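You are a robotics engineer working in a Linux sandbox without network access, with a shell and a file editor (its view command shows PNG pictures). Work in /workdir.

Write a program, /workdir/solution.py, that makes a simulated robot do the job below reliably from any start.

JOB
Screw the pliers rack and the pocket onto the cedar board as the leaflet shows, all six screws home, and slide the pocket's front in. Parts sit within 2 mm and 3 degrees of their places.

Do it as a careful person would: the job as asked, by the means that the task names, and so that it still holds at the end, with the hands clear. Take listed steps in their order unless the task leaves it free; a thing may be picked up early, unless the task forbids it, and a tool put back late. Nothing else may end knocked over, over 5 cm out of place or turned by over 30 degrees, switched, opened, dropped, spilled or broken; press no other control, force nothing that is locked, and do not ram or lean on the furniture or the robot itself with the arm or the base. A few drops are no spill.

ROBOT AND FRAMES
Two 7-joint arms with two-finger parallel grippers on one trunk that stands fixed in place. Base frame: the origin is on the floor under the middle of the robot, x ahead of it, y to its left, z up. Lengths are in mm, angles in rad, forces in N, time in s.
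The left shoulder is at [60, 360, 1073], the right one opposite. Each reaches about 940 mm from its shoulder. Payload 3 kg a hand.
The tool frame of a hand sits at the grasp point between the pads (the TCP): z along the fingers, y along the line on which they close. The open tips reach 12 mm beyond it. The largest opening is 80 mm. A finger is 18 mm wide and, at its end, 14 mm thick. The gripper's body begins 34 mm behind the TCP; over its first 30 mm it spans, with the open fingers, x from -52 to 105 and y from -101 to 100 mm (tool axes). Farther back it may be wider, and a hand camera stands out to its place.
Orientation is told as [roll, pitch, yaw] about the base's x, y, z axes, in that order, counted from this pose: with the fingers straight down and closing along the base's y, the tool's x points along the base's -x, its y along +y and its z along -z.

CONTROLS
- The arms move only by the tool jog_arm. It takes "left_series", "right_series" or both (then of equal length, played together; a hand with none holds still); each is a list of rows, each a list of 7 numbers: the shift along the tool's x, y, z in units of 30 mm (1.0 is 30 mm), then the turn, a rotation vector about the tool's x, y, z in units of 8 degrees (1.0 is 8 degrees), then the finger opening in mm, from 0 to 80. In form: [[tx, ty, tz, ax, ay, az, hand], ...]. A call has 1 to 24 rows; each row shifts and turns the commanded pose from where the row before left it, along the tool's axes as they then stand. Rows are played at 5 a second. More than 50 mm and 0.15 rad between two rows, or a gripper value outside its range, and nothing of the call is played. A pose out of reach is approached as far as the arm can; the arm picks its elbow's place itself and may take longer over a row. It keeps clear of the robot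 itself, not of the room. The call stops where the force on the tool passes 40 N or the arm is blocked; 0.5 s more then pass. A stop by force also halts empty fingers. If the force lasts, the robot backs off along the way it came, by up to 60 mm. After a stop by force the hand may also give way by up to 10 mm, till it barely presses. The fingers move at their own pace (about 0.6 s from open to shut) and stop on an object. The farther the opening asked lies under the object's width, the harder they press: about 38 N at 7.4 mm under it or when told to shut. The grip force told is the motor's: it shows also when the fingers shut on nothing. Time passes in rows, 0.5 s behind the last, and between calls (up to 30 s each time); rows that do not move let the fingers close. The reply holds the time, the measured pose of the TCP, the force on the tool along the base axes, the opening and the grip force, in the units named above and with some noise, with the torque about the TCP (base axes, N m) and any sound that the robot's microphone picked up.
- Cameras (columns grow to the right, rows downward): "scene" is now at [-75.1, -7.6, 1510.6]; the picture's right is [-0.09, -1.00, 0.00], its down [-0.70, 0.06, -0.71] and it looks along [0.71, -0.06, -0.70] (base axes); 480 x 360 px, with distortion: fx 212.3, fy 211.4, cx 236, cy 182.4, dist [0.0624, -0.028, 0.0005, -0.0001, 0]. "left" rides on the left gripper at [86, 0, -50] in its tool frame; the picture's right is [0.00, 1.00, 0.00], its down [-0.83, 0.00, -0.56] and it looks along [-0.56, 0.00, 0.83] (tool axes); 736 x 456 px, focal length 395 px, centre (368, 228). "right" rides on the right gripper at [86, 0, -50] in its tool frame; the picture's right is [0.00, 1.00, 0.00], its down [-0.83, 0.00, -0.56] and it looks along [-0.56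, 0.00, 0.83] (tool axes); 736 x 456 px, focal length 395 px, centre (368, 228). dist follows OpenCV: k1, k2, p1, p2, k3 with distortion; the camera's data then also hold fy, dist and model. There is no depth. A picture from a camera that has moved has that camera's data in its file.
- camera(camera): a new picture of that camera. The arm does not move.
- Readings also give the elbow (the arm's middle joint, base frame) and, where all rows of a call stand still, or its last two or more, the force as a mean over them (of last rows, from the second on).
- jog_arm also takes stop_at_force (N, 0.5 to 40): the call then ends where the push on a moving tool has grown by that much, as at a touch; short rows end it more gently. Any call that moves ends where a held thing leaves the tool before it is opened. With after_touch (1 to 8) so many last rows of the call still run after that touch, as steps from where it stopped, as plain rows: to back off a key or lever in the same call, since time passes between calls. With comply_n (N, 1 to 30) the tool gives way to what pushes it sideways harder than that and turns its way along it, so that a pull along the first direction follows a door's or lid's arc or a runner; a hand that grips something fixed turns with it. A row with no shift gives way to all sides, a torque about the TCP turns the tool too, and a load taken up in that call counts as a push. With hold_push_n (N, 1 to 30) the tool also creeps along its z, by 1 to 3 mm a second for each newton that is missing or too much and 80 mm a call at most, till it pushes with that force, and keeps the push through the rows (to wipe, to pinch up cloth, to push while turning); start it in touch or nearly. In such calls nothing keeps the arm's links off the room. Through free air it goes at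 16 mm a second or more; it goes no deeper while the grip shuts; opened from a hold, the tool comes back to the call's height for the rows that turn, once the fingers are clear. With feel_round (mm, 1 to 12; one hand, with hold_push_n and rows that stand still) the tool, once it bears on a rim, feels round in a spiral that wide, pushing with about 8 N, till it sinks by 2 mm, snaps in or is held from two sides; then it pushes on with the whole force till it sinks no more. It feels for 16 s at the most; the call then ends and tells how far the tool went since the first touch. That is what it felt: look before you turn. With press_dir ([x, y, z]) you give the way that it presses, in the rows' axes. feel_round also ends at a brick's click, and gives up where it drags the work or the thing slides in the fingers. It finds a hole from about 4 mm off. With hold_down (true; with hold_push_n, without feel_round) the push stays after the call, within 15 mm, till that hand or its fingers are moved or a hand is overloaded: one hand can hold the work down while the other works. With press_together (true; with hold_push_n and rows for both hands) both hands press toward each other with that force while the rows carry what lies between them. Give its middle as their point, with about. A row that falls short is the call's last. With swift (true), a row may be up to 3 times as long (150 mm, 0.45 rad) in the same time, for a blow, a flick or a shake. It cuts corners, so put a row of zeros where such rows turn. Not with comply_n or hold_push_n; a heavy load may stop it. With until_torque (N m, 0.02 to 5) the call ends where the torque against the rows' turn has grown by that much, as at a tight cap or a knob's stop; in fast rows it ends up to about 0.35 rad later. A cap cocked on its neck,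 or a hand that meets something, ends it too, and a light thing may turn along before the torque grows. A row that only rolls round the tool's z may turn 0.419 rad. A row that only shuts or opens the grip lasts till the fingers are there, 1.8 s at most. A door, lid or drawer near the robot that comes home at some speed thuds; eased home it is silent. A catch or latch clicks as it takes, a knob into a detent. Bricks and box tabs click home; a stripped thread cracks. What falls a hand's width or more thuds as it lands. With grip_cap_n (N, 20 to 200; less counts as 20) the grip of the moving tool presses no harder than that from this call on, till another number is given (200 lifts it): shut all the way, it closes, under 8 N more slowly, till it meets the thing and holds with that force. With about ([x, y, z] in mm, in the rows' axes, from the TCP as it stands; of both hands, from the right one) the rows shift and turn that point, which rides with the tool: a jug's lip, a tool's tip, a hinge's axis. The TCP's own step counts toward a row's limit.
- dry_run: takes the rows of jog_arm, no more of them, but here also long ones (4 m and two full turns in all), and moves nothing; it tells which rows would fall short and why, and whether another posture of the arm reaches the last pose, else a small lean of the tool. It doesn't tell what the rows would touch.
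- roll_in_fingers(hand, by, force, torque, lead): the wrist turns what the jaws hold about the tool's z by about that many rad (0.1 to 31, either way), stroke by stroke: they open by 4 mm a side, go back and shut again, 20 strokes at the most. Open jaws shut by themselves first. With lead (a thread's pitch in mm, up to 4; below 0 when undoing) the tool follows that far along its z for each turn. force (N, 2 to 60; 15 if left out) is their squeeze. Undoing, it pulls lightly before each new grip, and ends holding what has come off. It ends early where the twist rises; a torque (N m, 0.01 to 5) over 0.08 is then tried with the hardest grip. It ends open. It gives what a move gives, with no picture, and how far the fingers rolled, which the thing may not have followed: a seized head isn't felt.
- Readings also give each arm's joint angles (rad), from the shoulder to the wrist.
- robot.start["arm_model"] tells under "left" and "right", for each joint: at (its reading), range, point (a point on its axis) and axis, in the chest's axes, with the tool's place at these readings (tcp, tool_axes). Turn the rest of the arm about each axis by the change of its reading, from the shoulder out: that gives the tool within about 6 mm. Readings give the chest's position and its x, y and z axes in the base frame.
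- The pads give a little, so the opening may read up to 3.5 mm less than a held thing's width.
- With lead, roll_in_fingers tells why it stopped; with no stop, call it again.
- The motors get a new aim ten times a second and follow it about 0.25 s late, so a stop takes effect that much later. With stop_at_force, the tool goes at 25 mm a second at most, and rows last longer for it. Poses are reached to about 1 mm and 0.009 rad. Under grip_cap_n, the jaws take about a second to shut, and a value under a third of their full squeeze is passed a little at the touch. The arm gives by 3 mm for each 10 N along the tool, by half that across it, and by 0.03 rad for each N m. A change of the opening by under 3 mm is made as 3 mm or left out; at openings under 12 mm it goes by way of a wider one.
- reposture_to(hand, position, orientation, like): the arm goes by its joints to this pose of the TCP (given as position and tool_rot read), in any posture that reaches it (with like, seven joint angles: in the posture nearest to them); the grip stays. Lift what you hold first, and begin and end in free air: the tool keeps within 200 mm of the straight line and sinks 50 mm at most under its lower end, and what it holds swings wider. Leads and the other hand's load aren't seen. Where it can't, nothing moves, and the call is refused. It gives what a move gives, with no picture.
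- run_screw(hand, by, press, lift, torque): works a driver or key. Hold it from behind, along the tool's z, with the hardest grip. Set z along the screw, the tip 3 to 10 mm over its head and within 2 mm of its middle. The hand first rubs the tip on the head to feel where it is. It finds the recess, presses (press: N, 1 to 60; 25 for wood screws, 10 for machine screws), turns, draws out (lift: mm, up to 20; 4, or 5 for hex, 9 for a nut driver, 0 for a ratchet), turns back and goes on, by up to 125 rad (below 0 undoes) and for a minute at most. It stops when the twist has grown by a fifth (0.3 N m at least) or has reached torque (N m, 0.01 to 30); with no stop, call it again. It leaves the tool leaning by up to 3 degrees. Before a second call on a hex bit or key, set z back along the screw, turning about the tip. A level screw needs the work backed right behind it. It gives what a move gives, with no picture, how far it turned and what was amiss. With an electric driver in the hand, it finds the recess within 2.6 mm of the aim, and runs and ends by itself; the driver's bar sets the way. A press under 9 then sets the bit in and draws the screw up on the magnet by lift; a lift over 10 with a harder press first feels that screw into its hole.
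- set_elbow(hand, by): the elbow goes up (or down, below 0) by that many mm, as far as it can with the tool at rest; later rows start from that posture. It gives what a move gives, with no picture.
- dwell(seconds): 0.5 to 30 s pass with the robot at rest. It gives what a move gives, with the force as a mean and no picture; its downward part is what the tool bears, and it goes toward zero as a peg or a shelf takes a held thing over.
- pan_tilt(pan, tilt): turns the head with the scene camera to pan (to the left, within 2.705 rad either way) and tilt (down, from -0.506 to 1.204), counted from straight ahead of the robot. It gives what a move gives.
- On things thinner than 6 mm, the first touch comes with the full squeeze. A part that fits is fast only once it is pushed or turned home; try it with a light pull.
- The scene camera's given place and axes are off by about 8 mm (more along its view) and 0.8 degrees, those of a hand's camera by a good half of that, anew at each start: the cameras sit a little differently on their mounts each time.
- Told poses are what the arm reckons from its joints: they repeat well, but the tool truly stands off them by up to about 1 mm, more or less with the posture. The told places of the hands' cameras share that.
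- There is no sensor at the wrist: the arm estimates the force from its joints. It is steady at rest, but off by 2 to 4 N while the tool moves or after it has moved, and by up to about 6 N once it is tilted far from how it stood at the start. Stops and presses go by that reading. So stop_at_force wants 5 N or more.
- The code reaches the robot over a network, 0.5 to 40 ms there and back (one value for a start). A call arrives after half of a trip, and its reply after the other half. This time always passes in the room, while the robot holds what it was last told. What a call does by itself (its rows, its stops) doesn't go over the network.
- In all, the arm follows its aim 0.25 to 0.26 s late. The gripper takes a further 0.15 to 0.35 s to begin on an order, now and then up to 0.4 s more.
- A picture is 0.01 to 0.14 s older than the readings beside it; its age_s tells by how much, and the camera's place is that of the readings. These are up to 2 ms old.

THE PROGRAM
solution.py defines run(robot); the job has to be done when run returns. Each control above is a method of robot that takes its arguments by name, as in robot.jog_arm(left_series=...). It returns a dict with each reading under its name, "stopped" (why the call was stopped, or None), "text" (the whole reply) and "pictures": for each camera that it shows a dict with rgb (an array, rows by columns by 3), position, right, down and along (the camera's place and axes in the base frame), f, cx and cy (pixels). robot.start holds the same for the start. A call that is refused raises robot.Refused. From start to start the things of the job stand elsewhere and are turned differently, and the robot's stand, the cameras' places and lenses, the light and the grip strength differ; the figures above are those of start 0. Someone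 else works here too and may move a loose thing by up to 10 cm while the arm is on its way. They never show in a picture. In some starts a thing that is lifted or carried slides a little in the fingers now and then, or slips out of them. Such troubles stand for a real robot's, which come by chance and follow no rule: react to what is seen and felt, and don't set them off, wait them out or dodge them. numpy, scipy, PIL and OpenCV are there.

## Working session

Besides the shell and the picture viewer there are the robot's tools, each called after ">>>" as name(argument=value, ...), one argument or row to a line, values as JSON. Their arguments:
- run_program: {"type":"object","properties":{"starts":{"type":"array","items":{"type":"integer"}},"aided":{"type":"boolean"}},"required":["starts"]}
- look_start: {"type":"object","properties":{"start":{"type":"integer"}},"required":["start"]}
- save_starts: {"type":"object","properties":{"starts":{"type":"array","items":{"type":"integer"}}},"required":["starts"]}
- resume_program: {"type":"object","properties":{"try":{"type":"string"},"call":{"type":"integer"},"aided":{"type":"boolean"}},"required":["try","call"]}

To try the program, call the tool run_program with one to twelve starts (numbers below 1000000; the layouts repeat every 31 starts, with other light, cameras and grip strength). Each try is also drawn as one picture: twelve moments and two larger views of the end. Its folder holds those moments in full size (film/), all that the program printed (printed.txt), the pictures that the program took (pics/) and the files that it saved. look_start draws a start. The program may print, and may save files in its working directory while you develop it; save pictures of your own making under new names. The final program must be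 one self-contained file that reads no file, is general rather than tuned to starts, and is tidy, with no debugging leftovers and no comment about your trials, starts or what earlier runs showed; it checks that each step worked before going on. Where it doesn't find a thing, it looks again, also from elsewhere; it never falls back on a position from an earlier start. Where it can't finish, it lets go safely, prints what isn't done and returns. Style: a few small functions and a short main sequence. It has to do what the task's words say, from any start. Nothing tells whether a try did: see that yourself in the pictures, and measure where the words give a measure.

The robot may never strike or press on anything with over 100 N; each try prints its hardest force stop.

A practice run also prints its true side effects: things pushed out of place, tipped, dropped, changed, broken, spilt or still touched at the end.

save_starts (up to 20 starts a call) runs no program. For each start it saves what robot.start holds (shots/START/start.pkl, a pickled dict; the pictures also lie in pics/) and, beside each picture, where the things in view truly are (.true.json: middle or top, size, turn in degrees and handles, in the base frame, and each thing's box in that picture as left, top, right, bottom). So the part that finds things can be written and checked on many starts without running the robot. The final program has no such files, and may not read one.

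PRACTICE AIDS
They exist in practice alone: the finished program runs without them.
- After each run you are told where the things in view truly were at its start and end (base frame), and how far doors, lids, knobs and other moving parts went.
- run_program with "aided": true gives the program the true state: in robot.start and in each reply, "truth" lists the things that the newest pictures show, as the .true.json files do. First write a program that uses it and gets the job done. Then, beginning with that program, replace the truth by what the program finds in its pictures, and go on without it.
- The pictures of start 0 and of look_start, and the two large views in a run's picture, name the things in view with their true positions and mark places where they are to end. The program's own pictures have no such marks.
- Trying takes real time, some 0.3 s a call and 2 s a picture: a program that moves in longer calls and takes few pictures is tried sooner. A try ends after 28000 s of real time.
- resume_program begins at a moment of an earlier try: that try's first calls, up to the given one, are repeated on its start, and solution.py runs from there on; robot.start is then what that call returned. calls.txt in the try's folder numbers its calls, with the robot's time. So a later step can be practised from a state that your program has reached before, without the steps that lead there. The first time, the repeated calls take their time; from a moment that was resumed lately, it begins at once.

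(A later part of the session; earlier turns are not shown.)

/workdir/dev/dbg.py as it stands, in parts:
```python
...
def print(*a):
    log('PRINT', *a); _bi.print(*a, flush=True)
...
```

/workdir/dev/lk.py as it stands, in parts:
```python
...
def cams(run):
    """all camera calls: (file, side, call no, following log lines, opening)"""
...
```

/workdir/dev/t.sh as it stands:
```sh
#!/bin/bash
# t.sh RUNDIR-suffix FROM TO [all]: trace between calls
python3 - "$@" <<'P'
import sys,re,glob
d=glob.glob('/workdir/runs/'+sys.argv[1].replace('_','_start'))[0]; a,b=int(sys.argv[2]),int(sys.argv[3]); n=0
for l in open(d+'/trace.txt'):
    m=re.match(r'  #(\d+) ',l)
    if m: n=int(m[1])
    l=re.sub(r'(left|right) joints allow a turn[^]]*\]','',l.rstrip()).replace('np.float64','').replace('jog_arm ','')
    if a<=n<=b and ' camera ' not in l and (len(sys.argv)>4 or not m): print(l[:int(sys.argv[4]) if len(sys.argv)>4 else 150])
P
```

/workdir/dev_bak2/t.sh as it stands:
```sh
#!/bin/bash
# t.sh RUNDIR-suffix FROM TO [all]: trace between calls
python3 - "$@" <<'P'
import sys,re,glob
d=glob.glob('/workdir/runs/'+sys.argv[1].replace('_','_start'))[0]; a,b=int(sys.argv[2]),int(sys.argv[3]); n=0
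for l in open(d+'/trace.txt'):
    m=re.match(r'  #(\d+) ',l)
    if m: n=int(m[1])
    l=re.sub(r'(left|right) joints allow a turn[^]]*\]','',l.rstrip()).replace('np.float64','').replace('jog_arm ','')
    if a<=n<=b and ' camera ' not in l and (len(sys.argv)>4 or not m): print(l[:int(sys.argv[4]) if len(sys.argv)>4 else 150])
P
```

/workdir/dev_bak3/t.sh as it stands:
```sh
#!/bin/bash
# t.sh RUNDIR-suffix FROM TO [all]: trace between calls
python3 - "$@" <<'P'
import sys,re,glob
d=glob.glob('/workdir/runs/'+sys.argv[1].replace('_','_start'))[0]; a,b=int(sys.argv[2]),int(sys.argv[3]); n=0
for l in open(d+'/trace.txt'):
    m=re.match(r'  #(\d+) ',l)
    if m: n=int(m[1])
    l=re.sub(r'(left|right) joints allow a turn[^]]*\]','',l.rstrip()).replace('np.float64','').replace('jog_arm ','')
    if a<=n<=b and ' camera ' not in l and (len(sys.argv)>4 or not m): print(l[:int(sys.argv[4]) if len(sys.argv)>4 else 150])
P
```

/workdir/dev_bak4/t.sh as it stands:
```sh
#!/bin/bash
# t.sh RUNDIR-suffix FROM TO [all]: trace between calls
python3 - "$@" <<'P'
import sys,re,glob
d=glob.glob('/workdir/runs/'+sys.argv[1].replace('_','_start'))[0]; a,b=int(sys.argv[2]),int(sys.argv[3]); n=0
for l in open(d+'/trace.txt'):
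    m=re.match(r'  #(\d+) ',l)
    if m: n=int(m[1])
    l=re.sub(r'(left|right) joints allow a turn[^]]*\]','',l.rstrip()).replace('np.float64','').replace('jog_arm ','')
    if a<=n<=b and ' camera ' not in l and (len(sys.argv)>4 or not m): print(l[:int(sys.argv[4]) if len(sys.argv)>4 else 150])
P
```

```bash
cd /workdir; cat > dev/drv2.py <<'E'
import re,glob,sys
for f in sorted(sum([glob.glob('/workdir/runs/%s*/trace.txt'%a.replace('_','_start')) for a in sys.argv[1:]],[])):
    print('##',f.split('/')[-2]); L=open(f).read().split('\n'); o=''
    for i,l in enumerate(L):
        if l.startswith(('   driving','   felt','   rests')):
            p=L[i-1]; F=eval(re.search(r' F(\[.*?\])',p)[1]); z=l[l.index('[')+1:l.index(']')].split()
            o+=f" {l.split()[1] if 'driv' in l else l.split()[0][0]}:({z[0]},{z[1]},{z[2]}|{F[0]:.0f},{F[1]:.0f},{F[2]:.0f}){'*'+re.search('heard: (\\w+)',p)[1] if 'heard' in p else ''}".replace('0.','.')
        elif l.startswith('STATE') and o: print(o); o=''
E
python3 dev/drv2.py 037_131 037_133 037_137 | cut -c1-420
```

```text
## 037_start131
 r:(.7,.4,25.7|-1,-0,-3) r:(.8,.5,5.4|-0,1,-0) 13:(-.2,.1,4.6|-2,1,9) 13:(.,.1,3.|-1,1,9) 19:(.2,.2,.3|-2,-0,14) 29:(1.2,.7,-3.9|-3,-1,24) 29:(1.7,.8,-3.9|-3,-1,25)
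 r:(-.1,.2,5.6|-1,1,-0) 13:(-.2,.1,4.3|-1,0,8) 13:(-.1,.1,3.1|-1,0,9) 19:(-.,.3,1.|-2,1,14) 19:(-.,-.1,-1.5|-1,0,14) 29:(.3,.2,-4.1|-2,-1,25) 29:(.4,.2,-4.1|-3,-0,27)
 r:(-.3,-1.2,15.1|-0,0,0) 13:(.8,.3,11.6|1,-1,6) 13:(2.,.,11.5|0,-1,8) f:(.6,.5,9.5|-1,2,4) 13:(.7,.9,8.8|-1,2,9) 19:(.2,.,6.5|-2,2,13) 19:(.2,.5,4.3|-2,2,15) 19:(.4,.5,3.2|-2,1,16) 19:(.5,.5,1.7|-2,1,14) 19:(.4,.3,.9|-2,1,15) 29:(2.8,-.2,-.5|-3,-0,29)*crack 29:(2.3,2.7,-2.|-2,3,25) 29:(3.4,-.,-12.8|-2,2,13)
 r:(-1.5,-.2,11.3|-2,0,0) 13:(-.6,1.3,1.9|-2,0,9) 13:(-.2,4.,1.7|-1,2,9) f:(-3.4,-27.8,-32.4|-0,0,-0) 13:(-7.3,-26.5,-32.4|-4,0,10) 19:(-8.5,-24.6,-32.9|-5,2,15) 29:(-11.6,-21.3,-32.8|-7,3,26)
 r:(.1,.6,11.3|0,0,-0) 13:(.4,.8,1.1|-1,0,8) 13:(.4,.8,8.8|-1,0,8) 19:(.4,.8,6.3|-2,-1,14) 19:(.6,.9,4.4|-1,0,14) 19:(.1,.9,2.3|-2,-0,14) 19:(.7,1.1,1.4|-2,0,14) 19:(1.1,1.3,.3|-3,-1,15) 29:(1.3,1.2,-2.5|-4,-1,23) 29:(1.6,1.5,-5.2|-3,-0,25) 29:(1.4,1.5,-5.2|-3,-1,26)
 r:(.3,-.6,5.6|0,-1,-0) 13:(.1,.7,4.6|-1,-1,9) 13:(.2,.9,3.8|-1,-0,9) 19:(-.,.6,1.1|-2,-1,14) 19:(.1,.6,-.9|-1,-1,13) 29:(.2,.7,-3.5|-4,-1,25) 29:(.7,1.1,-3.5|-2,-0,25)
 r:(.2,1.3,5.9|0,-1,-0) 13:(.2,.8,4.9|-1,-1,8) 13:(.4,.9,3.7|-1,-1,8) 19:(.6,.3,1.|-2,-1,14) 19:(1.1,.9,-1.|-1,-1,14) 29:(1.6,1.,-3.5|-2,0,27) 29:(2.2,.8,-3.5|-3,-1,26)
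## 037_start133
 r:(-.9,-.5,5.8|-2,-0,0) 13:(-.7,-.3,5.1|-2,-2,9) 13:(-.6,-.4,4.2|-3,-2,9) 13:(-.4,-.5,3.3|-3,-2,10) 19:(.5,.2,1.5|-2,-2,14) 19:(.9,.4,-.5|-2,-1,14) 29:(2.6,2.,-3.8|-2,-2,23) 29:(3.3,2.4,-3.8|-1,-2,26)
 r:(-.9,-.5,5.5|-2,-0,-0) 13:(-.7,-.3,4.2|-3,-1,9) 13:(-1.1,-.4,2.7|-4,-0,10) 19:(-.4,.,.3|-4,-1,14) 29:(1.8,1.2,-4.1|-4,-1,21) 29:(3.2,2.1,-4.1|-3,-1,26)
 r:(-.6,-.5,26.|-1,-0,-2) r:(.2,.3,11.6|-2,0,0) 13:(2.5,.5,11.1|-4,-1,10) 13:(1.9,.3,11.2|-3,-2,10) f:(.5,.4,8.8|0,0,6) 13:(.3,.4,8.7|-0,-0,9) 19:(.3,.4,6.9|-1,-0,14) 19:(.4,-.,5.2|-1,-0,14) 19:(.1,.2,4.|-3,0,15) 19:(-.2,.1,3.|-3,0,15) 19:(-.,.,2.5|-4,-1,14) 19:(.3,-.2,2.|-4,-0,15) 19:(.3,.,1.5|-3,0,15) 19:(.2,-.1,1.4|-3,-1,16) 29:(.2,.2,-1.4|-4,0,23) 29:(.6,-.1,-3.3|-4,-0,25) 29:(.6,-.,-3.3|-4,-0,26)
 r:(.1,.5,14.7|0,-1,1) 13:(3.5,1.1,14.1|-1,-1,10) 13:(2.1,-.3,14.|-2,-2,10) f:(-1.7,14.2,-14.9|-2,-0,-2) 13:(2.,14.7,-14.8|-1,-1,10) 19:(2.8,14.6,-15.5|-1,-2,16) 29:(5.5,15.2,-15.4|-1,-3,26)
## 037_start137
 r:(-.5,.2,5.4|-0,1,1) 13:(-.5,.5,4.2|-1,0,9) 13:(-.5,.5,3.2|-0,1,9) 19:(-.4,.8,.8|-2,1,15) 29:(1.4,2.4,-4.2|-0,0,21) 29:(2.3,2.7,-4.4|-0,-0,24)
 r:(-.4,-.3,6.2|0,1,0) 13:(-.2,.,4.9|-2,-1,8) 13:(-.3,-.1,3.5|-2,-1,8) 19:(.1,.,1.|-1,-2,13) 29:(2.2,1.,-3.7|-1,-0,23) 29:(2.8,1.2,-3.7|-1,-1,25)
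 r:(-.4,-.,11.3|0,-0,-1) 13:(.2,.6,1.|-2,0,8) 13:(.4,.6,8.9|-1,-1,9) 19:(.5,.7,6.4|-1,0,13) 19:(.5,.6,3.8|-2,0,14) 19:(.6,1.,1.7|-2,0,15) 19:(.6,.7,.5|-2,0,15) 29:(1.1,1.4,-2.9|-1,1,23) 29:(1.7,1.6,-3.9|-2,2,26) 29:(1.7,1.8,-3.9|-2,1,25)
 r:(-.3,.1,25.8|-1,-1,1) r:(.9,.3,25.8|-2,1,1) r:(-.7,-.2,14.|2,2,0) 13:(.7,2.7,13.8|-0,3,7) 13:(.7,2.9,13.7|0,2,10) f:(-.6,2.4,13.6|2,1,7) 13:(.2,2.7,13.5|1,2,10) f:(-1.1,-1.5,13.5|-0,0,7) 13:(-3.,-1.,13.5|1,1,9) f:(.2,1.6,8.4|-1,1,5) 13:(.9,1.5,7.7|-1,2,10) 19:(.9,1.4,5.2|-2,0,14) 19:(1.,1.5,3.3|-2,0,14) 19:(.9,1.4,1.9|-2,2,15) 19:(1.,1.8,.7|-2,2,16) 29:(1.7,1.8,-2.6|-3,1,24) 29:(2.,1.9,-4.1|-3,1,25) 29:(2.1,1.9,-4
 r:(-.6,-.3,6.1|0,0,0) 13:(-.2,-.2,4.4|-0,-0,9) 13:(-.4,-.3,3.6|-0,-0,9) 19:(-.2,.3,1.5|1,-0,12) 19:(.3,.2,-1.1|0,0,15) 29:(1.5,.6,-3.7|-1,0,26) 29:(1.9,.9,-3.7|-1,0,27)
 r:(1.,.7,6.1|0,1,-0) 13:(.5,.9,5.|-1,0,9) 13:(.6,.3,4.|-1,0,10) 19:(.9,1.1,1.8|-1,0,13) 19:(1.4,1.1,-.1|-1,1,13) 29:(4.5,1.7,-3.4|-0,1,24) 29:(4.6,2.,-3.4|-0,1,26)
```

```bash
cd /workdir; for r in runs/037_*; do echo $r $(grep -c '^   pressed' $r/trace.txt) pressed $(grep -c '^   circled' $r/trace.txt) circled $(grep -c '^screwed' $r/trace.txt) screwed; done; python3 dev/drv.py 037 | grep -o '29:[^ ]*$' | tr '\n' ' '; echo; grep -h -A2 '^   aimed' runs/037_start137/trace.txt | grep -v '#' | head -24 | tr '\n' ' ' | sed 's/  */ /g'; python3 dev/sum.py 037_131 037_133 037_137 037_125 037_130 | grep -E '###|bar' | cut -c1-60
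```

```text
runs/037_start125 6 pressed 0 circled 6 screwed
runs/037_start126 2 pressed 0 circled 2 screwed
runs/037_start127 6 pressed 4 circled 6 screwed
runs/037_start128 0 pressed 0 circled 0 screwed
runs/037_start130 5 pressed 0 circled 5 screwed
runs/037_start131 6 pressed 1 circled 6 screwed
runs/037_start133 4 pressed 0 circled 4 screwed
runs/037_start137 6 pressed 0 circled 6 screwed
29:-2.2(26,.69) 29:-2.6(26,.84) 29:-2.3(26,.63) 29:-2.4(26,.71) 29:-2.5(26,.86) 29:-2.3(26,.60) 29:-3.7(26,.79) 29:-3.8(25,.67) 29:-4.3(26,1.01) 29:-4.6(27,.90) 29:-4.5(26,.85) 29:-5.(25,1.18) 29:-4.3(25,1.06) 29:-4.2(26,.97) 29:-3.5(25,.72) 29:-3.4(26,.82) 29:-3.7(26,.62) 29:-3.8(27,.80) 29:-3.5(25,.77) 29:-3.9(25,.62) 29:-4.1(27,.63) 29:-12.8(13,-.14) 29:-32.8(26,-.08) 29:-5.2(26,.68) 29:-3.5(25,.76) 29:-3.5(26,.56) 29:-3.8(26,.61) 29:-4.1(26,.71) 29:-3.3(26,.45) 29:-15.4(26,.20) 29:-4.4(24,.77) 29:-3.7(25,.86) 29:-3.9(25,.64) 29:-4.1(26,.72) 29:-3.7(27,.79) 29:-3.4(26,.56) 
 aimed [-0.1 0. -3. ] pressed [ 1.6 -0.2 2.8] -- aimed [ 0.2 0.2 -3.5] pressed [ 2.3 -0.4 2.9] -- aimed [ 0. 0. -2.9] pressed [ 1.5 -0.4 3. ] -- aimed [-0. -0.1 -3.3] pressed [ 1.6 -0.8 2.8] -- aimed [-0.5 -0. -3.2] pressed [ 1.5 -0.3 2.7] -- aimed [-0. -0.4 -3. ] pressed [ 2.6 -0.2 2.7] ##### 037_start125
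235 place bar: M[1.47 0.7 0.98] M[0.96 0.6 0.98]
274 screw bar: P[1.9 0.3 2.8] <rests 0.3,-0.4>13.2 <13 0.5,-
303 screw bar: P[2.8 0.4 3.1] <rests -1.2,0.2>15.7 <13 1.7,1
##### 037_start130
210 place bar: M[0.92 0.84 0.98] M[0.64 0.85 0.98]
247 screw bar: P[1. -0.2 2.7] <rests -0.2,0.5>11.7 <13 1.2,0
275 screw bar: P[1. 0.5 2.9] <rests 0.1,0.3>14.2 <13 2.1,1.8
##### 037_start131
218 place bar: M[1.1 0.68 0.99] M[1.02 0.59 0.99]
256 screw bar: P[1.4 -0.7 1.1] C[2.2 -1. 2.9] <rests -0.3,-1
291 screw bar: <rests -1.5,-0.2>11.3 <13 -0.6,1.3>10.9 10.7 
310 screw bar: P[1.7 -0. 2.6] <rests 0.1,0.6>11.3 <13 0.4,0.
##### 037_start133
211 place bar: M[0.87 0.84 0.97]
235 screw bar: P[2. 0. 2.6] <rests -0.6,-0.5>26. 11.6 <13 2.
271 screw bar: P[1.9 0.3 2.7] <rests 0.1,0.5>14.7 <13 3.5,1.
##### 037_start137
238 place bar: M[0.79 0.83 0.98]
258 screw bar: P[1.5 -0.4 3.] <rests -0.4,-0.>11.3 <13 0.2,0
291 screw bar: P[1.6 -0.8 2.8] <rests -0.3,0.1>25.8 25.8 14.
```

```bash
cd /workdir; grep -l crack runs/*/trace.txt; python3 dev/drv2.py 036_125 | cut -c1-700; python3 dev/drv.py 036_125 036_126 036_133| cut -c1-400; grep -n -B1 -A1 crack runs/037_start131/trace.txt runs/036_start125/trace.txt | cut -c1-420
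```

```text
runs/036_start125/trace.txt
runs/037_start131/trace.txt
## 036_start125
 r:(.2,.1,8.|1,-0,-2) 13:(.3,.6,6.6|0,-0,8) 13:(.1,.3,4.6|-0,-1,8) 13:(.4,.5,3.5|-0,-0,9) 19:(.4,.5,1.3|-0,-0,14) 19:(.8,.9,-1.5|-0,-1,15) 29:(1.6,1.3,-1.7|-1,-2,25)
 r:(-.3,.2,7.4|1,0,-1) 13:(1.1,.5,6.1|1,0,8) 13:(1.1,.4,4.2|0,0,8) 13:(1.2,.6,3.|-1,-0,9) 19:(1.,.7,.8|-2,-0,14) 29:(2.3,1.1,-2.|-2,-2,25) 29:(2.5,1.1,-2.|-2,-1,27)
 r:(.4,.1,13.6|-0,-0,-1) 13:(.4,-.2,12.3|-1,-0,9) 13:(.3,.,1.9|-1,-0,10) 13:(.4,-.1,9.9|-1,-0,9) 19:(.5,.2,7.4|-1,-1,13) 19:(.1,.3,5.3|-1,-1,15) 19:(.6,.1,3.7|-1,-0,14) 19:(.6,.5,2.6|-1,-1,15) 19:(.7,.4,1.9|-1,-1,16) 19:(1.,.5,1.4|-1,-0,16) 19:(1.,.5,1.3|-1,-0,16) 29:(1.2,.9,-1.5|-2,-1,23) 29:(1.3,1.2,-1.6|-2,-2,25)
 r:(.6,1.2,13.2|0,0,-2) 13:(.8,1.3,11.4|-1,1,10) 13:(.5,1.1,9.7|-0,-0,8) 19:(.5,1.2,7.2|-2,-1,14) 19:(.6,1.4,4.7|-2,-1,15) 19:(1.1,1.5,2.8|-0,-1,14) 19:(.9,1.3,1.7|-0,-1,14) 19:(.9,1.5,.9|-1,-2,15) 29:(1.3,1.3,-2.3|-2,-1,24) 29:(1.8,1.8,-2.3|-2,-1,26)
 r:(-.1,-.3,7.5|-1,-1,-2) 13:(.6,.9,5.9|-1,-1,8) 13:(.4,.9,4.5|-0,-1,8) 13:(.6,.9,3.3|-1,-1,10) 19:(.8,1.1,.7|-2,-1,14) 29:(2.9,1.5,-1.9|-2,-2,26) 29:(3.1,1.6,-1.9|-1,-2,26)
 r:(.7,.7,3.2|0,1,-2) r:(-.1,.2,7.5|2,-0,-2) 13:(.7,.1,6.1|0,-1,8) 13:(.7,-.1,4.1|0,-1,9) 13:(.8,-.3,2.8|1,-1,9) 19:(.6,.,.3|-0,-2,14) 29:(1.7,.2,-.5|-1,-2,26) 29:(2.2,.1,-.6|-1,-2,26)
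 13:(-1.,.3,-.7|0,-0,10) 19:(-1.3,.3,-.7|0,-1,16) 29:(-.6,.5,-.9|-1,-0,26)
 13:(-.8,2.3,.3|-3,0,13) 19:(1.5,2.5,-.|1,1,14) 29:(3.9,3.1,-1.7|1,1,22) 29:(4.3,3.2,-5.9|1,1,23)
 13:(-.7,.7,.3|-0,1,9) 19:(.9,1.1,-.|0,1,15)
 13:(.1,.8,-1.6|0,0,9) 19:(.6,2.1,-1.9|1,1,14)
## 036_start125
 R8. 13:6.6(8,.13) 13:4.6(8,.16) 13:3.5(9,.21) 19:1.3(14,.25) 19:-1.5(15,.30) 29:-1.7(25,.70)
 R7.4 13:6.1(8,.24) 13:4.2(8,.25) 13:3.(9,.29) 19:.8(14,.32) 29:-2.(25,.74) 29:-2.(27,.77)
 R13.6 13:12.3(9,.12) 13:1.9(10,.15) 13:9.9(9,.17) 19:7.4(13,.23) 19:5.3(15,.27) 19:3.7(14,.32) 19:2.6(15,.33) 19:1.9(16,.35) 19:1.4(16,.34) 19:1.3(16,.35) 29:-1.5(23,.63) 29:-1.6(25,.65)
 R13.2 13:11.4(10,.25) 13:9.7(8,.32) 19:7.2(14,.47) 19:4.7(15,.47) 19:2.8(14,.60) 19:1.7(14,.64) 19:.9(15,.72) 29:-2.3(24,.92) 29:-2.3(26,.89)
 R7.5 13:5.9(8,.06) 13:4.5(8,.13) 13:3.3(10,.13) 19:.7(14,.20) 29:-1.9(26,.71) 29:-1.9(26,.70)
 R30.2 R7.5 13:6.1(8,.10) 13:4.1(9,.13) 13:2.8(9,.16) 19:.3(14,.23) 29:-.5(26,.69) 29:-.6(26,.70)
 13:-.7(10,.21) 19:-.7(16,.37) 29:-.9(26,.70)
 13:.3(13,.06) 19:-.(14,-.05) 29:-1.7(22,.06) 29:-5.9(23,.04)
 13:.3(9,-.12) 19:-.(15,-.20)
 13:-1.6(9,.26) 19:-1.9(14,.17)
## 036_start126
 R7.6 13:6.8(9,.21) 13:5.4(9,.25) 13:4.7(10,.22) 13:4.2(9,.12) 13:3.9(9,.16) 19:2.(14,.20) 19:.4(14,.25) 29:-2.2(25,.70) 29:-2.2(25,.67)
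 R7.6 13:6.4(8,.10) 13:4.8(9,.19) 13:3.5(9,.22) 19:1.2(13,.32) 19:-.7(15,.48) 29:-1.8(26,.77) 29:-1.8(26,.71)
 R12.3 13:11.1(8,.09) 13:1.4(9,.15) 13:9.5(9,.17) 19:7.2(14,.22) 19:5.3(14,.24) 19:3.6(14,.39) 19:2.9(15,.45) 19:2.1(15,.39) 19:1.6(15,.39) 19:1.3(16,.43) 19:.8(16,.37) 29:-2.4(24,.46) 29:-3.1(26,.70) 29:-3.1(26,.76)
 R-1. 13:-2.3(10,.35) 19:-2.3(16,.37) 29:-2.4(26,.58)
 R-0.2 13:-2.4(7,.27) 19:-2.4(16,.36) 29:-2.8(26,.70) 29:-2.8(26,.72)
 R-2.3 13:-2.9(10,.36) 19:-2.9(15,.42) 29:-2.8(26,.66)
 R-1. 13:-3.7(8,.22) 19:-3.7(17,.50) 29:-3.7(26,.55)
 R-0.6 13:-3.3(10,.14) 19:-3.3(16,.22) 29:-3.3(26,.66)
## 036_start133
 R5.4 13:4.7(9,.13) 13:3.6(8,.14) 19:1.(14,.21) 19:-1.5(16,.24) 29:-4.1(25,.54) 29:-4.1(25,.56)
 R5.7 13:5.3(9,-.02) 13:4.5(9,.01) 13:4.(9,.00) 19:1.8(14,.04) 19:-.3(14,.08) 29:-4.(24,.43) 29:-4.(26,.50)
 R11.3 13:9.4(8,.01) 19:6.6(14,.12) 19:3.7(14,.17) 19:1.4(15,.20) 19:.6(15,.16) 29:-2.9(23,.35) 29:-4.4(26,.52) 29:-4.4(25,.53)
runs/037_start131/trace.txt-485-   driving 19 [0.4 0.3 0.9] 0
runs/037_start131/trace.txt:486:  #283 jog_arm {'right': 6, 'hold_push_n': 29, 'press_dir': [0.32, -0.01, 0.95]} t=445.1 | [699.4, 130.4, 987.2] [0.005, -0.332, 0.669] F[-3.2, -0.2, 28.6] T[0.52, 0.66, 0.23] o42.0 g45.2 J[0.4, 0.8, 0.3, 1.3, -0.3, 0.8, 0.1] right joints allow a turn about the tool's z of: [2.269, -4.014] heard: crack
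runs/037_start131/trace.txt-487-   driving 29 [ 2.8 -0.2 -0.5] 0
--
runs/036_start125/trace.txt-942-   aimed [ 0.3 -0.2 -2.9]
runs/036_start125/trace.txt:943:  #511 jog_arm {'right': 8} t=795.4 | [667.6, -132.8, 974.9] [-0.002, -0.326, 0.354] F[1.0, 0.3, 4.8] T[0.11, 0.28, 0.04] o42.1 g41.1 J[0.3, 0.3, 0.1, 2.1, -0.1, 0.5, 0.0] right joints allow a turn about the tool's z of: [2.618, -4.363] heard: crack
runs/036_start125/trace.txt-944-   pressed [ 0.7 -0.5  0.1]
```

```bash
cd /workdir; ls runs/037_start131 | grep -v state_; ls runs/037_start131/film; cat runs/037_start131/printed.txt; sed -n 474,500p runs/037_start131/trace.txt | sed 's/right joints allow[^]]*]//' | cut -c1-250
```

```text
calls.txt
film
film.png
pics
printed.txt
solution.py
trace.txt
00_0s.png
01_41s.png
02_64s.png
03_100s.png
04_147s.png
05_210s.png
06_261s.png
07_361s.png
08_515s.png
09_673s.png
10_748s.png
11_858s.png
Trying to drive a screw of the bar: the bit has slipped off the screw.
Trying to place the right block: the left hand has met something.
  #277 jog_arm {'right': 6, 'hold_push_n': 13, 'press_dir': [0.32, -0.01, 0.95]} t=434.9 | [698.9, 131.0, 996.5] [0.012, -0.327, 0.663] F[-1.3, 1.5, 9.1] T[0.46, -0.11, 0.14] o42.0 g45.3 J[0.4, 0.8, 0.3, 1.3, -0.3, 0.8, 0.1] 
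   driving 13 [0.7 0.9 8.8] 0
  #278 jog_arm {'right': 6, 'hold_push_n': 19, 'press_dir': [0.32, -0.01, 0.95]} t=436.6 | [698.6, 130.3, 994.2] [0.012, -0.326, 0.665] F[-2.0, 2.2, 13.3] T[0.34, -0.07, 0.2] o42.0 g44.6 J[0.4, 0.8, 0.3, 1.3, -0.3, 0.8, 0.1] 
   driving 19 [0.2 0.  6.5] 0
  #279 jog_arm {'right': 6, 'hold_push_n': 19, 'press_dir': [0.32, -0.01, 0.95]} t=438.2 | [698.8, 131.2, 992.0] [0.011, -0.324, 0.667] F[-1.8, 1.5, 14.6] T[0.22, 0.07, 0.24] o42.0 g45.4 J[0.4, 0.8, 0.3, 1.3, -0.3, 0.8, 0.1] 
   driving 19 [0.2 0.5 4.3] 0
  #280 jog_arm {'right': 6, 'hold_push_n': 19, 'press_dir': [0.32, -0.01, 0.95]} t=439.9 | [698.7, 130.9, 990.9] [0.011, -0.326, 0.668] F[-1.7, 1.1, 15.5] T[0.26, 0.11, 0.29] o42.0 g45.1 J[0.4, 0.8, 0.3, 1.3, -0.3, 0.8, 0.1] 
   driving 19 [0.4 0.5 3.2] 0
  #281 jog_arm {'right': 6, 'hold_push_n': 19, 'press_dir': [0.32, -0.01, 0.95]} t=441.6 | [699.1, 130.5, 989.4] [0.014, -0.326, 0.668] F[-2.0, 0.9, 14.0] T[0.38, 0.09, 0.28] o42.0 g45.5 J[0.4, 0.8, 0.3, 1.3, -0.3, 0.8, 0.1] 
   driving 19 [0.5 0.5 1.7] 0
  #282 jog_arm {'right': 6, 'hold_push_n': 19, 'press_dir': [0.32, -0.01, 0.95]} t=443.4 | [698.6, 130.9, 988.6] [0.01, -0.326, 0.67] F[-2.0, 0.6, 14.6] T[0.34, 0.06, 0.29] o42.0 g44.7 J[0.4, 0.8, 0.3, 1.3, -0.3, 0.8, 0.1] 
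   driving 19 [0.4 0.3 0.9] 0
  #283 jog_arm {'right': 6, 'hold_push_n': 29, 'press_dir': [0.32, -0.01, 0.95]} t=445.1 | [699.4, 130.4, 987.2] [0.005, -0.332, 0.669] F[-3.2, -0.2, 28.6] T[0.52, 0.66, 0.23] o42.0 g45.2 J[0.4, 0.8, 0.3, 1.3, -0.3, 0.8, 0.1]  heard: crack
   driving 29 [ 2.8 -0.2 -0.5] 0
  #284 jog_arm {'right': 6, 'hold_push_n': 29, 'press_dir': [0.33, -0.0, 0.95]} t=446.8 | [699.2, 131.3, 985.6] [0.014, -0.337, 0.661] F[-1.5, 2.7, 25.0] T[0.16, -0.2, 0.0] o42.0 g45.7 J[0.4, 0.8, 0.3, 1.3, -0.3, 0.8, 0.1] 
   driving 29 [ 2.3  2.7 -2. ] 0
  #285 jog_arm {'right': 6, 'hold_push_n': 29, 'press_dir': [0.33, -0.01, 0.94]} t=448.5 | [699.8, 129.9, 974.9] [0.007, -0.335, 0.663] F[-1.5, 2.1, 13.4] T[0.24, -0.32, -0.14] o42.0 g44.3 J[0.4, 0.8, 0.3, 1.3, -0.3, 0.8, 0.1] 
   driving 29 [  3.4  -0.  -12.8] 0
PRINT Trying to drive a screw of the bar: the bit has slipped off the screw.
STATE 285
=== STEP get ready
  #286 jog_arm {'left': 3} t=450.0 | [559.9, 449.1, 1080.6] [0.0, 0.002, -0.002] F[0.7, -0.7, -1.3] T[0.12, 0.16, -0.12] o43.1 g0.0 J[-0.1, -0.1, -0.0, 2.2, -0.0, 1.1, -0.2] left joints allow a turn about the tool's z of: [3.491, -2.269]
  #287 jog_arm {'left': 5} t=451.5 | [560.2, 448.8, 1130.6] [0.0, 0.002, -0.004] F[1.6, -1.0, -1.2] T[0.06, 0.29, -0.02] o43.1 g0.1 J[-0.1, -0.2, -0.0, 2.1, -0.0, 1.2, -0.2] left joints allow a turn about the tool's z of: [3.491, -2.269]
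  #288 jog_arm {'right': 5} t=453.0 | [699.4, 129.8, 1010.0] [0.0, -0.315, 0.665] F[-0.9, 0.0, -1.9] T[-0.03, -0.19, -0.05] o42.0 g44.6 J[0.4, 0.8, 0.3, 1.2, -0.3, 0.9, 0.1] 
  #289 jog_arm {'left': 14, 'right': 14} t=456.4 | [420.4, 260.2, 1139.5] [0.0, 0.002, -0.004] F[1.3, -3.1, 0.1] T[0.36, 0.08, -0.02] o43.1 g0.1 J[0.0, -0.6, 0.2, 2.5, 0.1, 1.3, 0.2] | [420.6, -260.7, 1139.4] [-0.003, -0.002, 0.004] F[0.3, 1.5, -2.6]
  #290 camera {'camera': 'left'} t=None
  #291 camera {'camera': 'right'} t=None
```

```bash
cd /workdir; dev/t.sh 037_131 285 312 | grep -v settle | cut -c1-170; cd dev; python3 - <<'E'
from lk import *
cs=[c for c in cams('037_start131') if 262<c[2]<335]
for c in cs: print(c[2],c[1],c[0][-14:])
E
```

```text
   driving 29 [  3.4  -0.  -12.8] 0
PRINT Trying to drive a screw of the bar: the bit has slipped off the screw.
STATE 285
=== STEP get ready
confirm board [687.3, -17.6, 739.9, -101.63] [5.49 0.01 0.7  0.7 ]
confirm screw stand [701.8, -375.2, 740.0, -103.18] [1.2  0.   0.89 0.54]
confirm grooved block [872.2, 195.9, 740.0, -11.75] [1.71 0.01 0.93 0.95]
confirm grooved block [759.1, 421.1, 740.0, 1.77] [1.46 0.02 0.82 0.96]
STATE 291
=== STEP drive a screw of the bar
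driver [-4.9, 0.2, 7.7, -0.0, 1.33, 0.06] tip in tool [63.25, 0.55, 179.29]
confirm screw stand [701.1, -374.6, 740.0, -103.18] [0.89 0.   0.99 0.79]
heads [[0.03, 0.97], [0.01, 0.83], [0.03, 0.97], [0.89, 0.06], [0.77, 0.1], [0.74, 0.1]]
driver [-0.0, -0.0, -0.0, -0.0, 0.0, -0.0] tip in tool [63.27, 0.53, 179.31]
confirm board [685.6, -17.8, 741.3, -101.66] [2.2  0.   0.64 0.58]
   rests [-1.5 -0.2 11.3]
   driving 13 [-0.6  1.3 10.9] 0
   driving 13 [-0.2  4.  10.7] 0
   felt [ -3.4 -27.8 -32.4]
   driving 13 [ -7.3 -26.5 -32.4] 0
   driving 19 [ -8.5 -24.6 -32.9] 0
   driving 29 [-11.6 -21.3 -32.8] 0
screwed [-29.76]
driver [-4.3, -0.2, -0.1, -0.0, 1.16, -0.04] tip in tool [67.31, 0.39, 177.93]
confirm board [685.9, -17.6, 741.3, -101.65] [0.34 0.   0.64 0.57]
confirm pliers bar [679.6, 60.0, 777.3, -99.28] [2.26 0.04 0.55 0.01]
local [-75.3, -19.7, 36.0, -0.11, 0.0, 0.0]
STATE 310
=== STEP drive a screw of the bar
driver [0.3, -0.1, -0.1, 0.0, -0.08, -0.03] tip in tool [67.07, 0.32, 178.1]
confirm screw stand [700.9, -374.6, 740.0, -103.14] [0.25 0.   0.99 0.79]
heads [[0.03, 0.95], [0.01, 0.83], [0.03, 0.97], [0.85, 0.06], [0.74, 0.1], [0.7, 0.1]]
267 right /307_right.png
269 right /309_right.png
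290 left s/332_left.png
291 right /333_right.png
294 right /336_right.png
296 right /338_right.png
310 right /353_right.png
312 right /355_right.png
318 right /361_right.png
320 right /363_right.png
```

```bash
cd /workdir/dev; python3 lk.py 037_131 269 290 296 310 >/dev/null
```

```text
(no output)
```

View /workdir/pics/m.png

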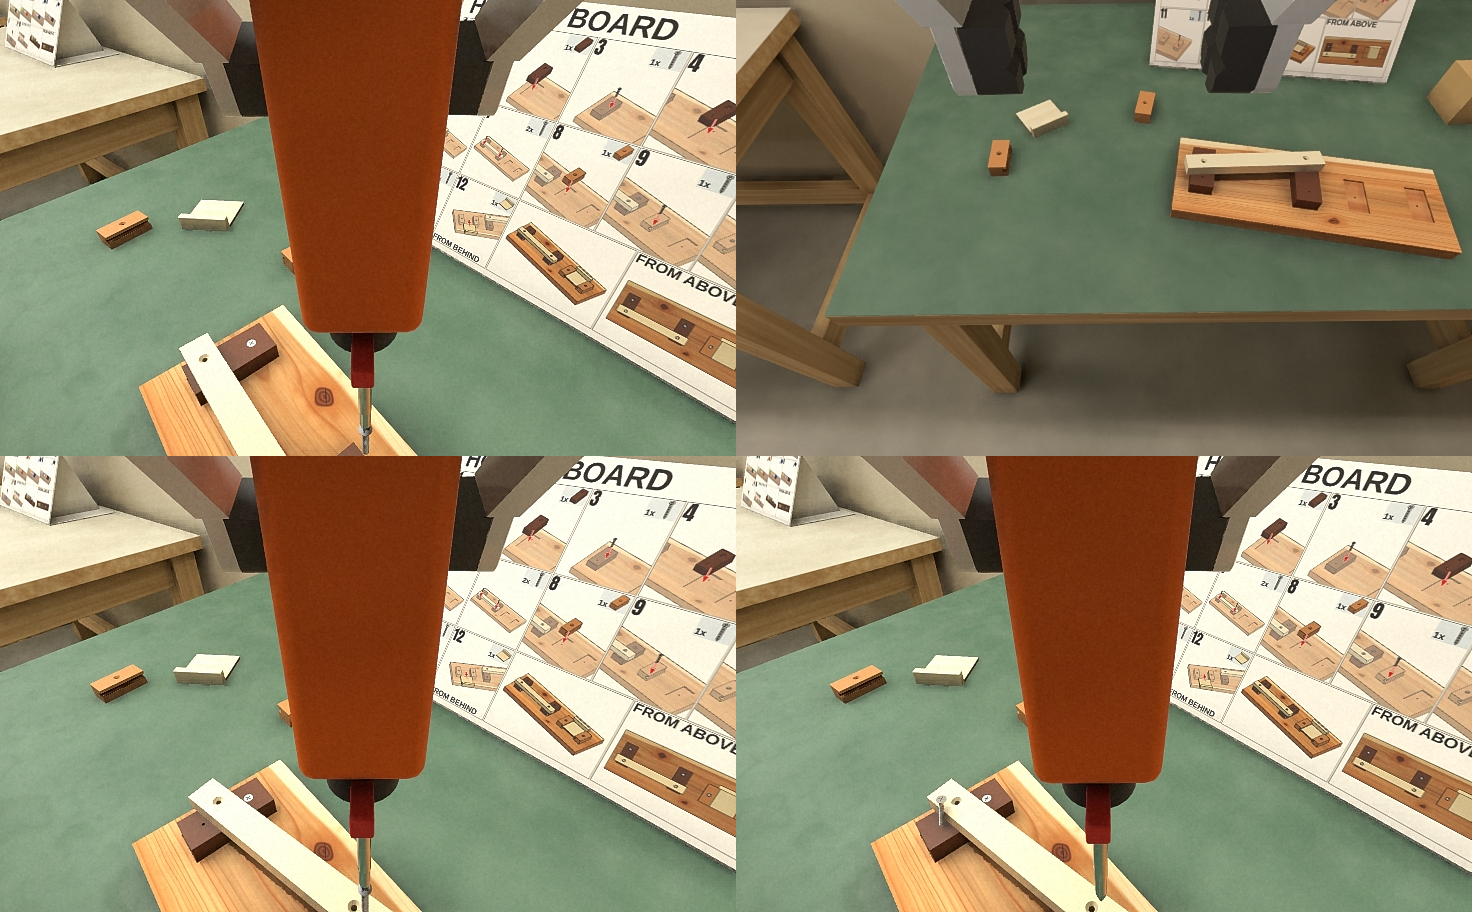

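```bash
cd /workdir; cat > solution.py <<'E'
import numpy as np
def run(robot):
    for f in (19,19,22,22,22,25,25,29,29):
        r=robot.jog_arm(right_series=[[0,0,0,0,0,0,0]]*6,hold_push_n=f,press_dir=[0.32,-0.01,0.95])
        print(f,r['right_position'],r['right_tool_rot'],r['right_wrist_force'],r['right_torque'][2],[l for l in r['text'].split('\n') if 'heard' in l])
E
```

```text
(no output)
```

>>> resume_program(
  try="037_start131",
  call=282,
)

```text
start 131: the program ran to its end; ended at 459 s after 9 calls; force stops 0; side effects: hb tools power is still touched; picture: runs/038_start131/film.png
truly, at the start (base frame, mm): cedar board middle [800.0, -36.0, 749.0], turned -107.0 degrees; walnut spacer middle [576.0, 98.0, 750.0], turned -143.0 degrees; walnut spacer middle [598.0, 196.0, 750.0], turned 167.0 degrees; pliers bar middle [598.0, -123.0, 747.0], turned -103.0 degrees; grooved cherry block middle [780.0, 196.0, 750.0], turned 173.0 degrees; grooved cherry block middle [873.0, 194.0, 750.0], turned -13.0 degrees; pocket front middle [857.0, 365.0, 750.0], turned 123.0 degrees; wood screw middle [702.0, -342.0, 761.0], turned -105.0 degrees; wood screw middle [694.0, -371.0, 761.0], turned -105.0 degrees; wood screw middle [687.0, -400.0, 761.0], turned -105.0 degrees; wood screw middle [731.0, -350.0, 761.0], turned -105.0 degrees; wood screw middle [723.0, -379.0, 761.0], turned -105.0 degrees; wood screw middle [716.0, -408.0, 761.0], turned -105.0 degrees; screw stand middle [708.0, -375.0, 754.0], turned -105.0 degrees; electric cross screwdriver middle [868.0, -350.0, 899.0], turned -90.0 degrees
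truly, at the end (base frame, mm): cedar board middle [686.0, -14.0, 749.0], turned -103.0 degrees; walnut spacer middle [719.0, 128.0, 766.0], turned 166.0 degrees; walnut spacer middle [687.0, -9.0, 766.0], turned 166.0 degrees; pliers bar middle [761.0, 163.0, 782.0], turned 26.0 degrees; grooved cherry block middle [761.0, 420.0, 750.0], turned -179.0 degrees; grooved cherry block middle [873.0, 194.0, 750.0], turned -13.0 degrees; pocket front middle [857.0, 365.0, 750.0], turned 123.0 degrees; wood screw middle [739.0, 123.0, 760.0], turned -160.0 degrees; wood screw middle [700.0, 133.0, 774.0], turned -130.0 degrees; electric cross screwdriver middle [700.0, 131.0, 941.0], turned -51.0 degrees; way bar (green end pushed in: it drives in; red: o middle [696.0, 128.0, 890.0], slid to 5.0 (shut -5.0, open 5.0); electric cross screwdriver shaft middle [700.0, 132.0, 837.0], turned to -7913.0 degrees (shut 0.0, open 360.0); holder board leaflet middle [1064.0, -45.0, 873.0], turned -98.0 degrees
truly, parts that move: way bar (green end pushed in: it drives in; red: o slides from -5 (shut) to 5 (open) mm: 5 at the start, 5 to 5 on the way, 5 at the end; electric cross screwdriver shaft turns from 0 (shut) to 360 (open) degrees: 0 at the start, -7913 to 0 on the way, -7913 at the end
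19 [699.0, 130.7, 987.9] [0.013, -0.326, 0.67] [-2.8, 0.9, 15.7] 0.33 []
19 [699.0, 130.7, 987.8] [0.013, -0.326, 0.67] [-2.9, 1.2, 15.4] 0.33 []
22 [699.0, 130.6, 986.9] [0.014, -0.327, 0.67] [-2.6, 1.6, 18.0] 0.33 []
22 [699.2, 129.9, 985.9] [0.007, -0.33, 0.675] [-1.8, 0.6, 18.3] 0.31 []
22 [699.2, 129.7, 985.8] [0.007, -0.33, 0.675] [-1.7, 0.9, 18.2] 0.31 []
25 [699.1, 129.9, 985.5] [0.005, -0.33, 0.679] [-1.6, 0.7, 21.6] 0.4 []
25 [699.2, 129.9, 985.3] [0.005, -0.33, 0.679] [-1.6, 0.3, 21.7] 0.37 []
29 [699.1, 130.0, 984.5] [0.005, -0.33, 0.682] [-2.4, 0.2, 25.5] 0.52 []
29 [699.2, 130.0, 984.3] [0.005, -0.33, 0.682] [-2.4, 0.3, 26.0] 0.53 []
```

```bash
cd /workdir; ls runs/038_start131/film runs/038_start131/pics | head -30; python3 - <<'E'
import cv2,glob,numpy as np
fs=sorted(glob.glob('/workdir/runs/038_start131/film/*.png'))
ims=[cv2.imread(f) for f in fs]; print(ims[0].shape)
E
```

```text
runs/038_start131/film:
00_0s.png
01_27s.png
02_53s.png
03_76s.png
04_100s.png
05_127s.png
06_158s.png
07_199s.png
08_247s.png
09_307s.png
10_380s.png
11_459s.png
(400, 640, 3)ls: cannot access 'runs/038_start131/pics': No such file or directory
```

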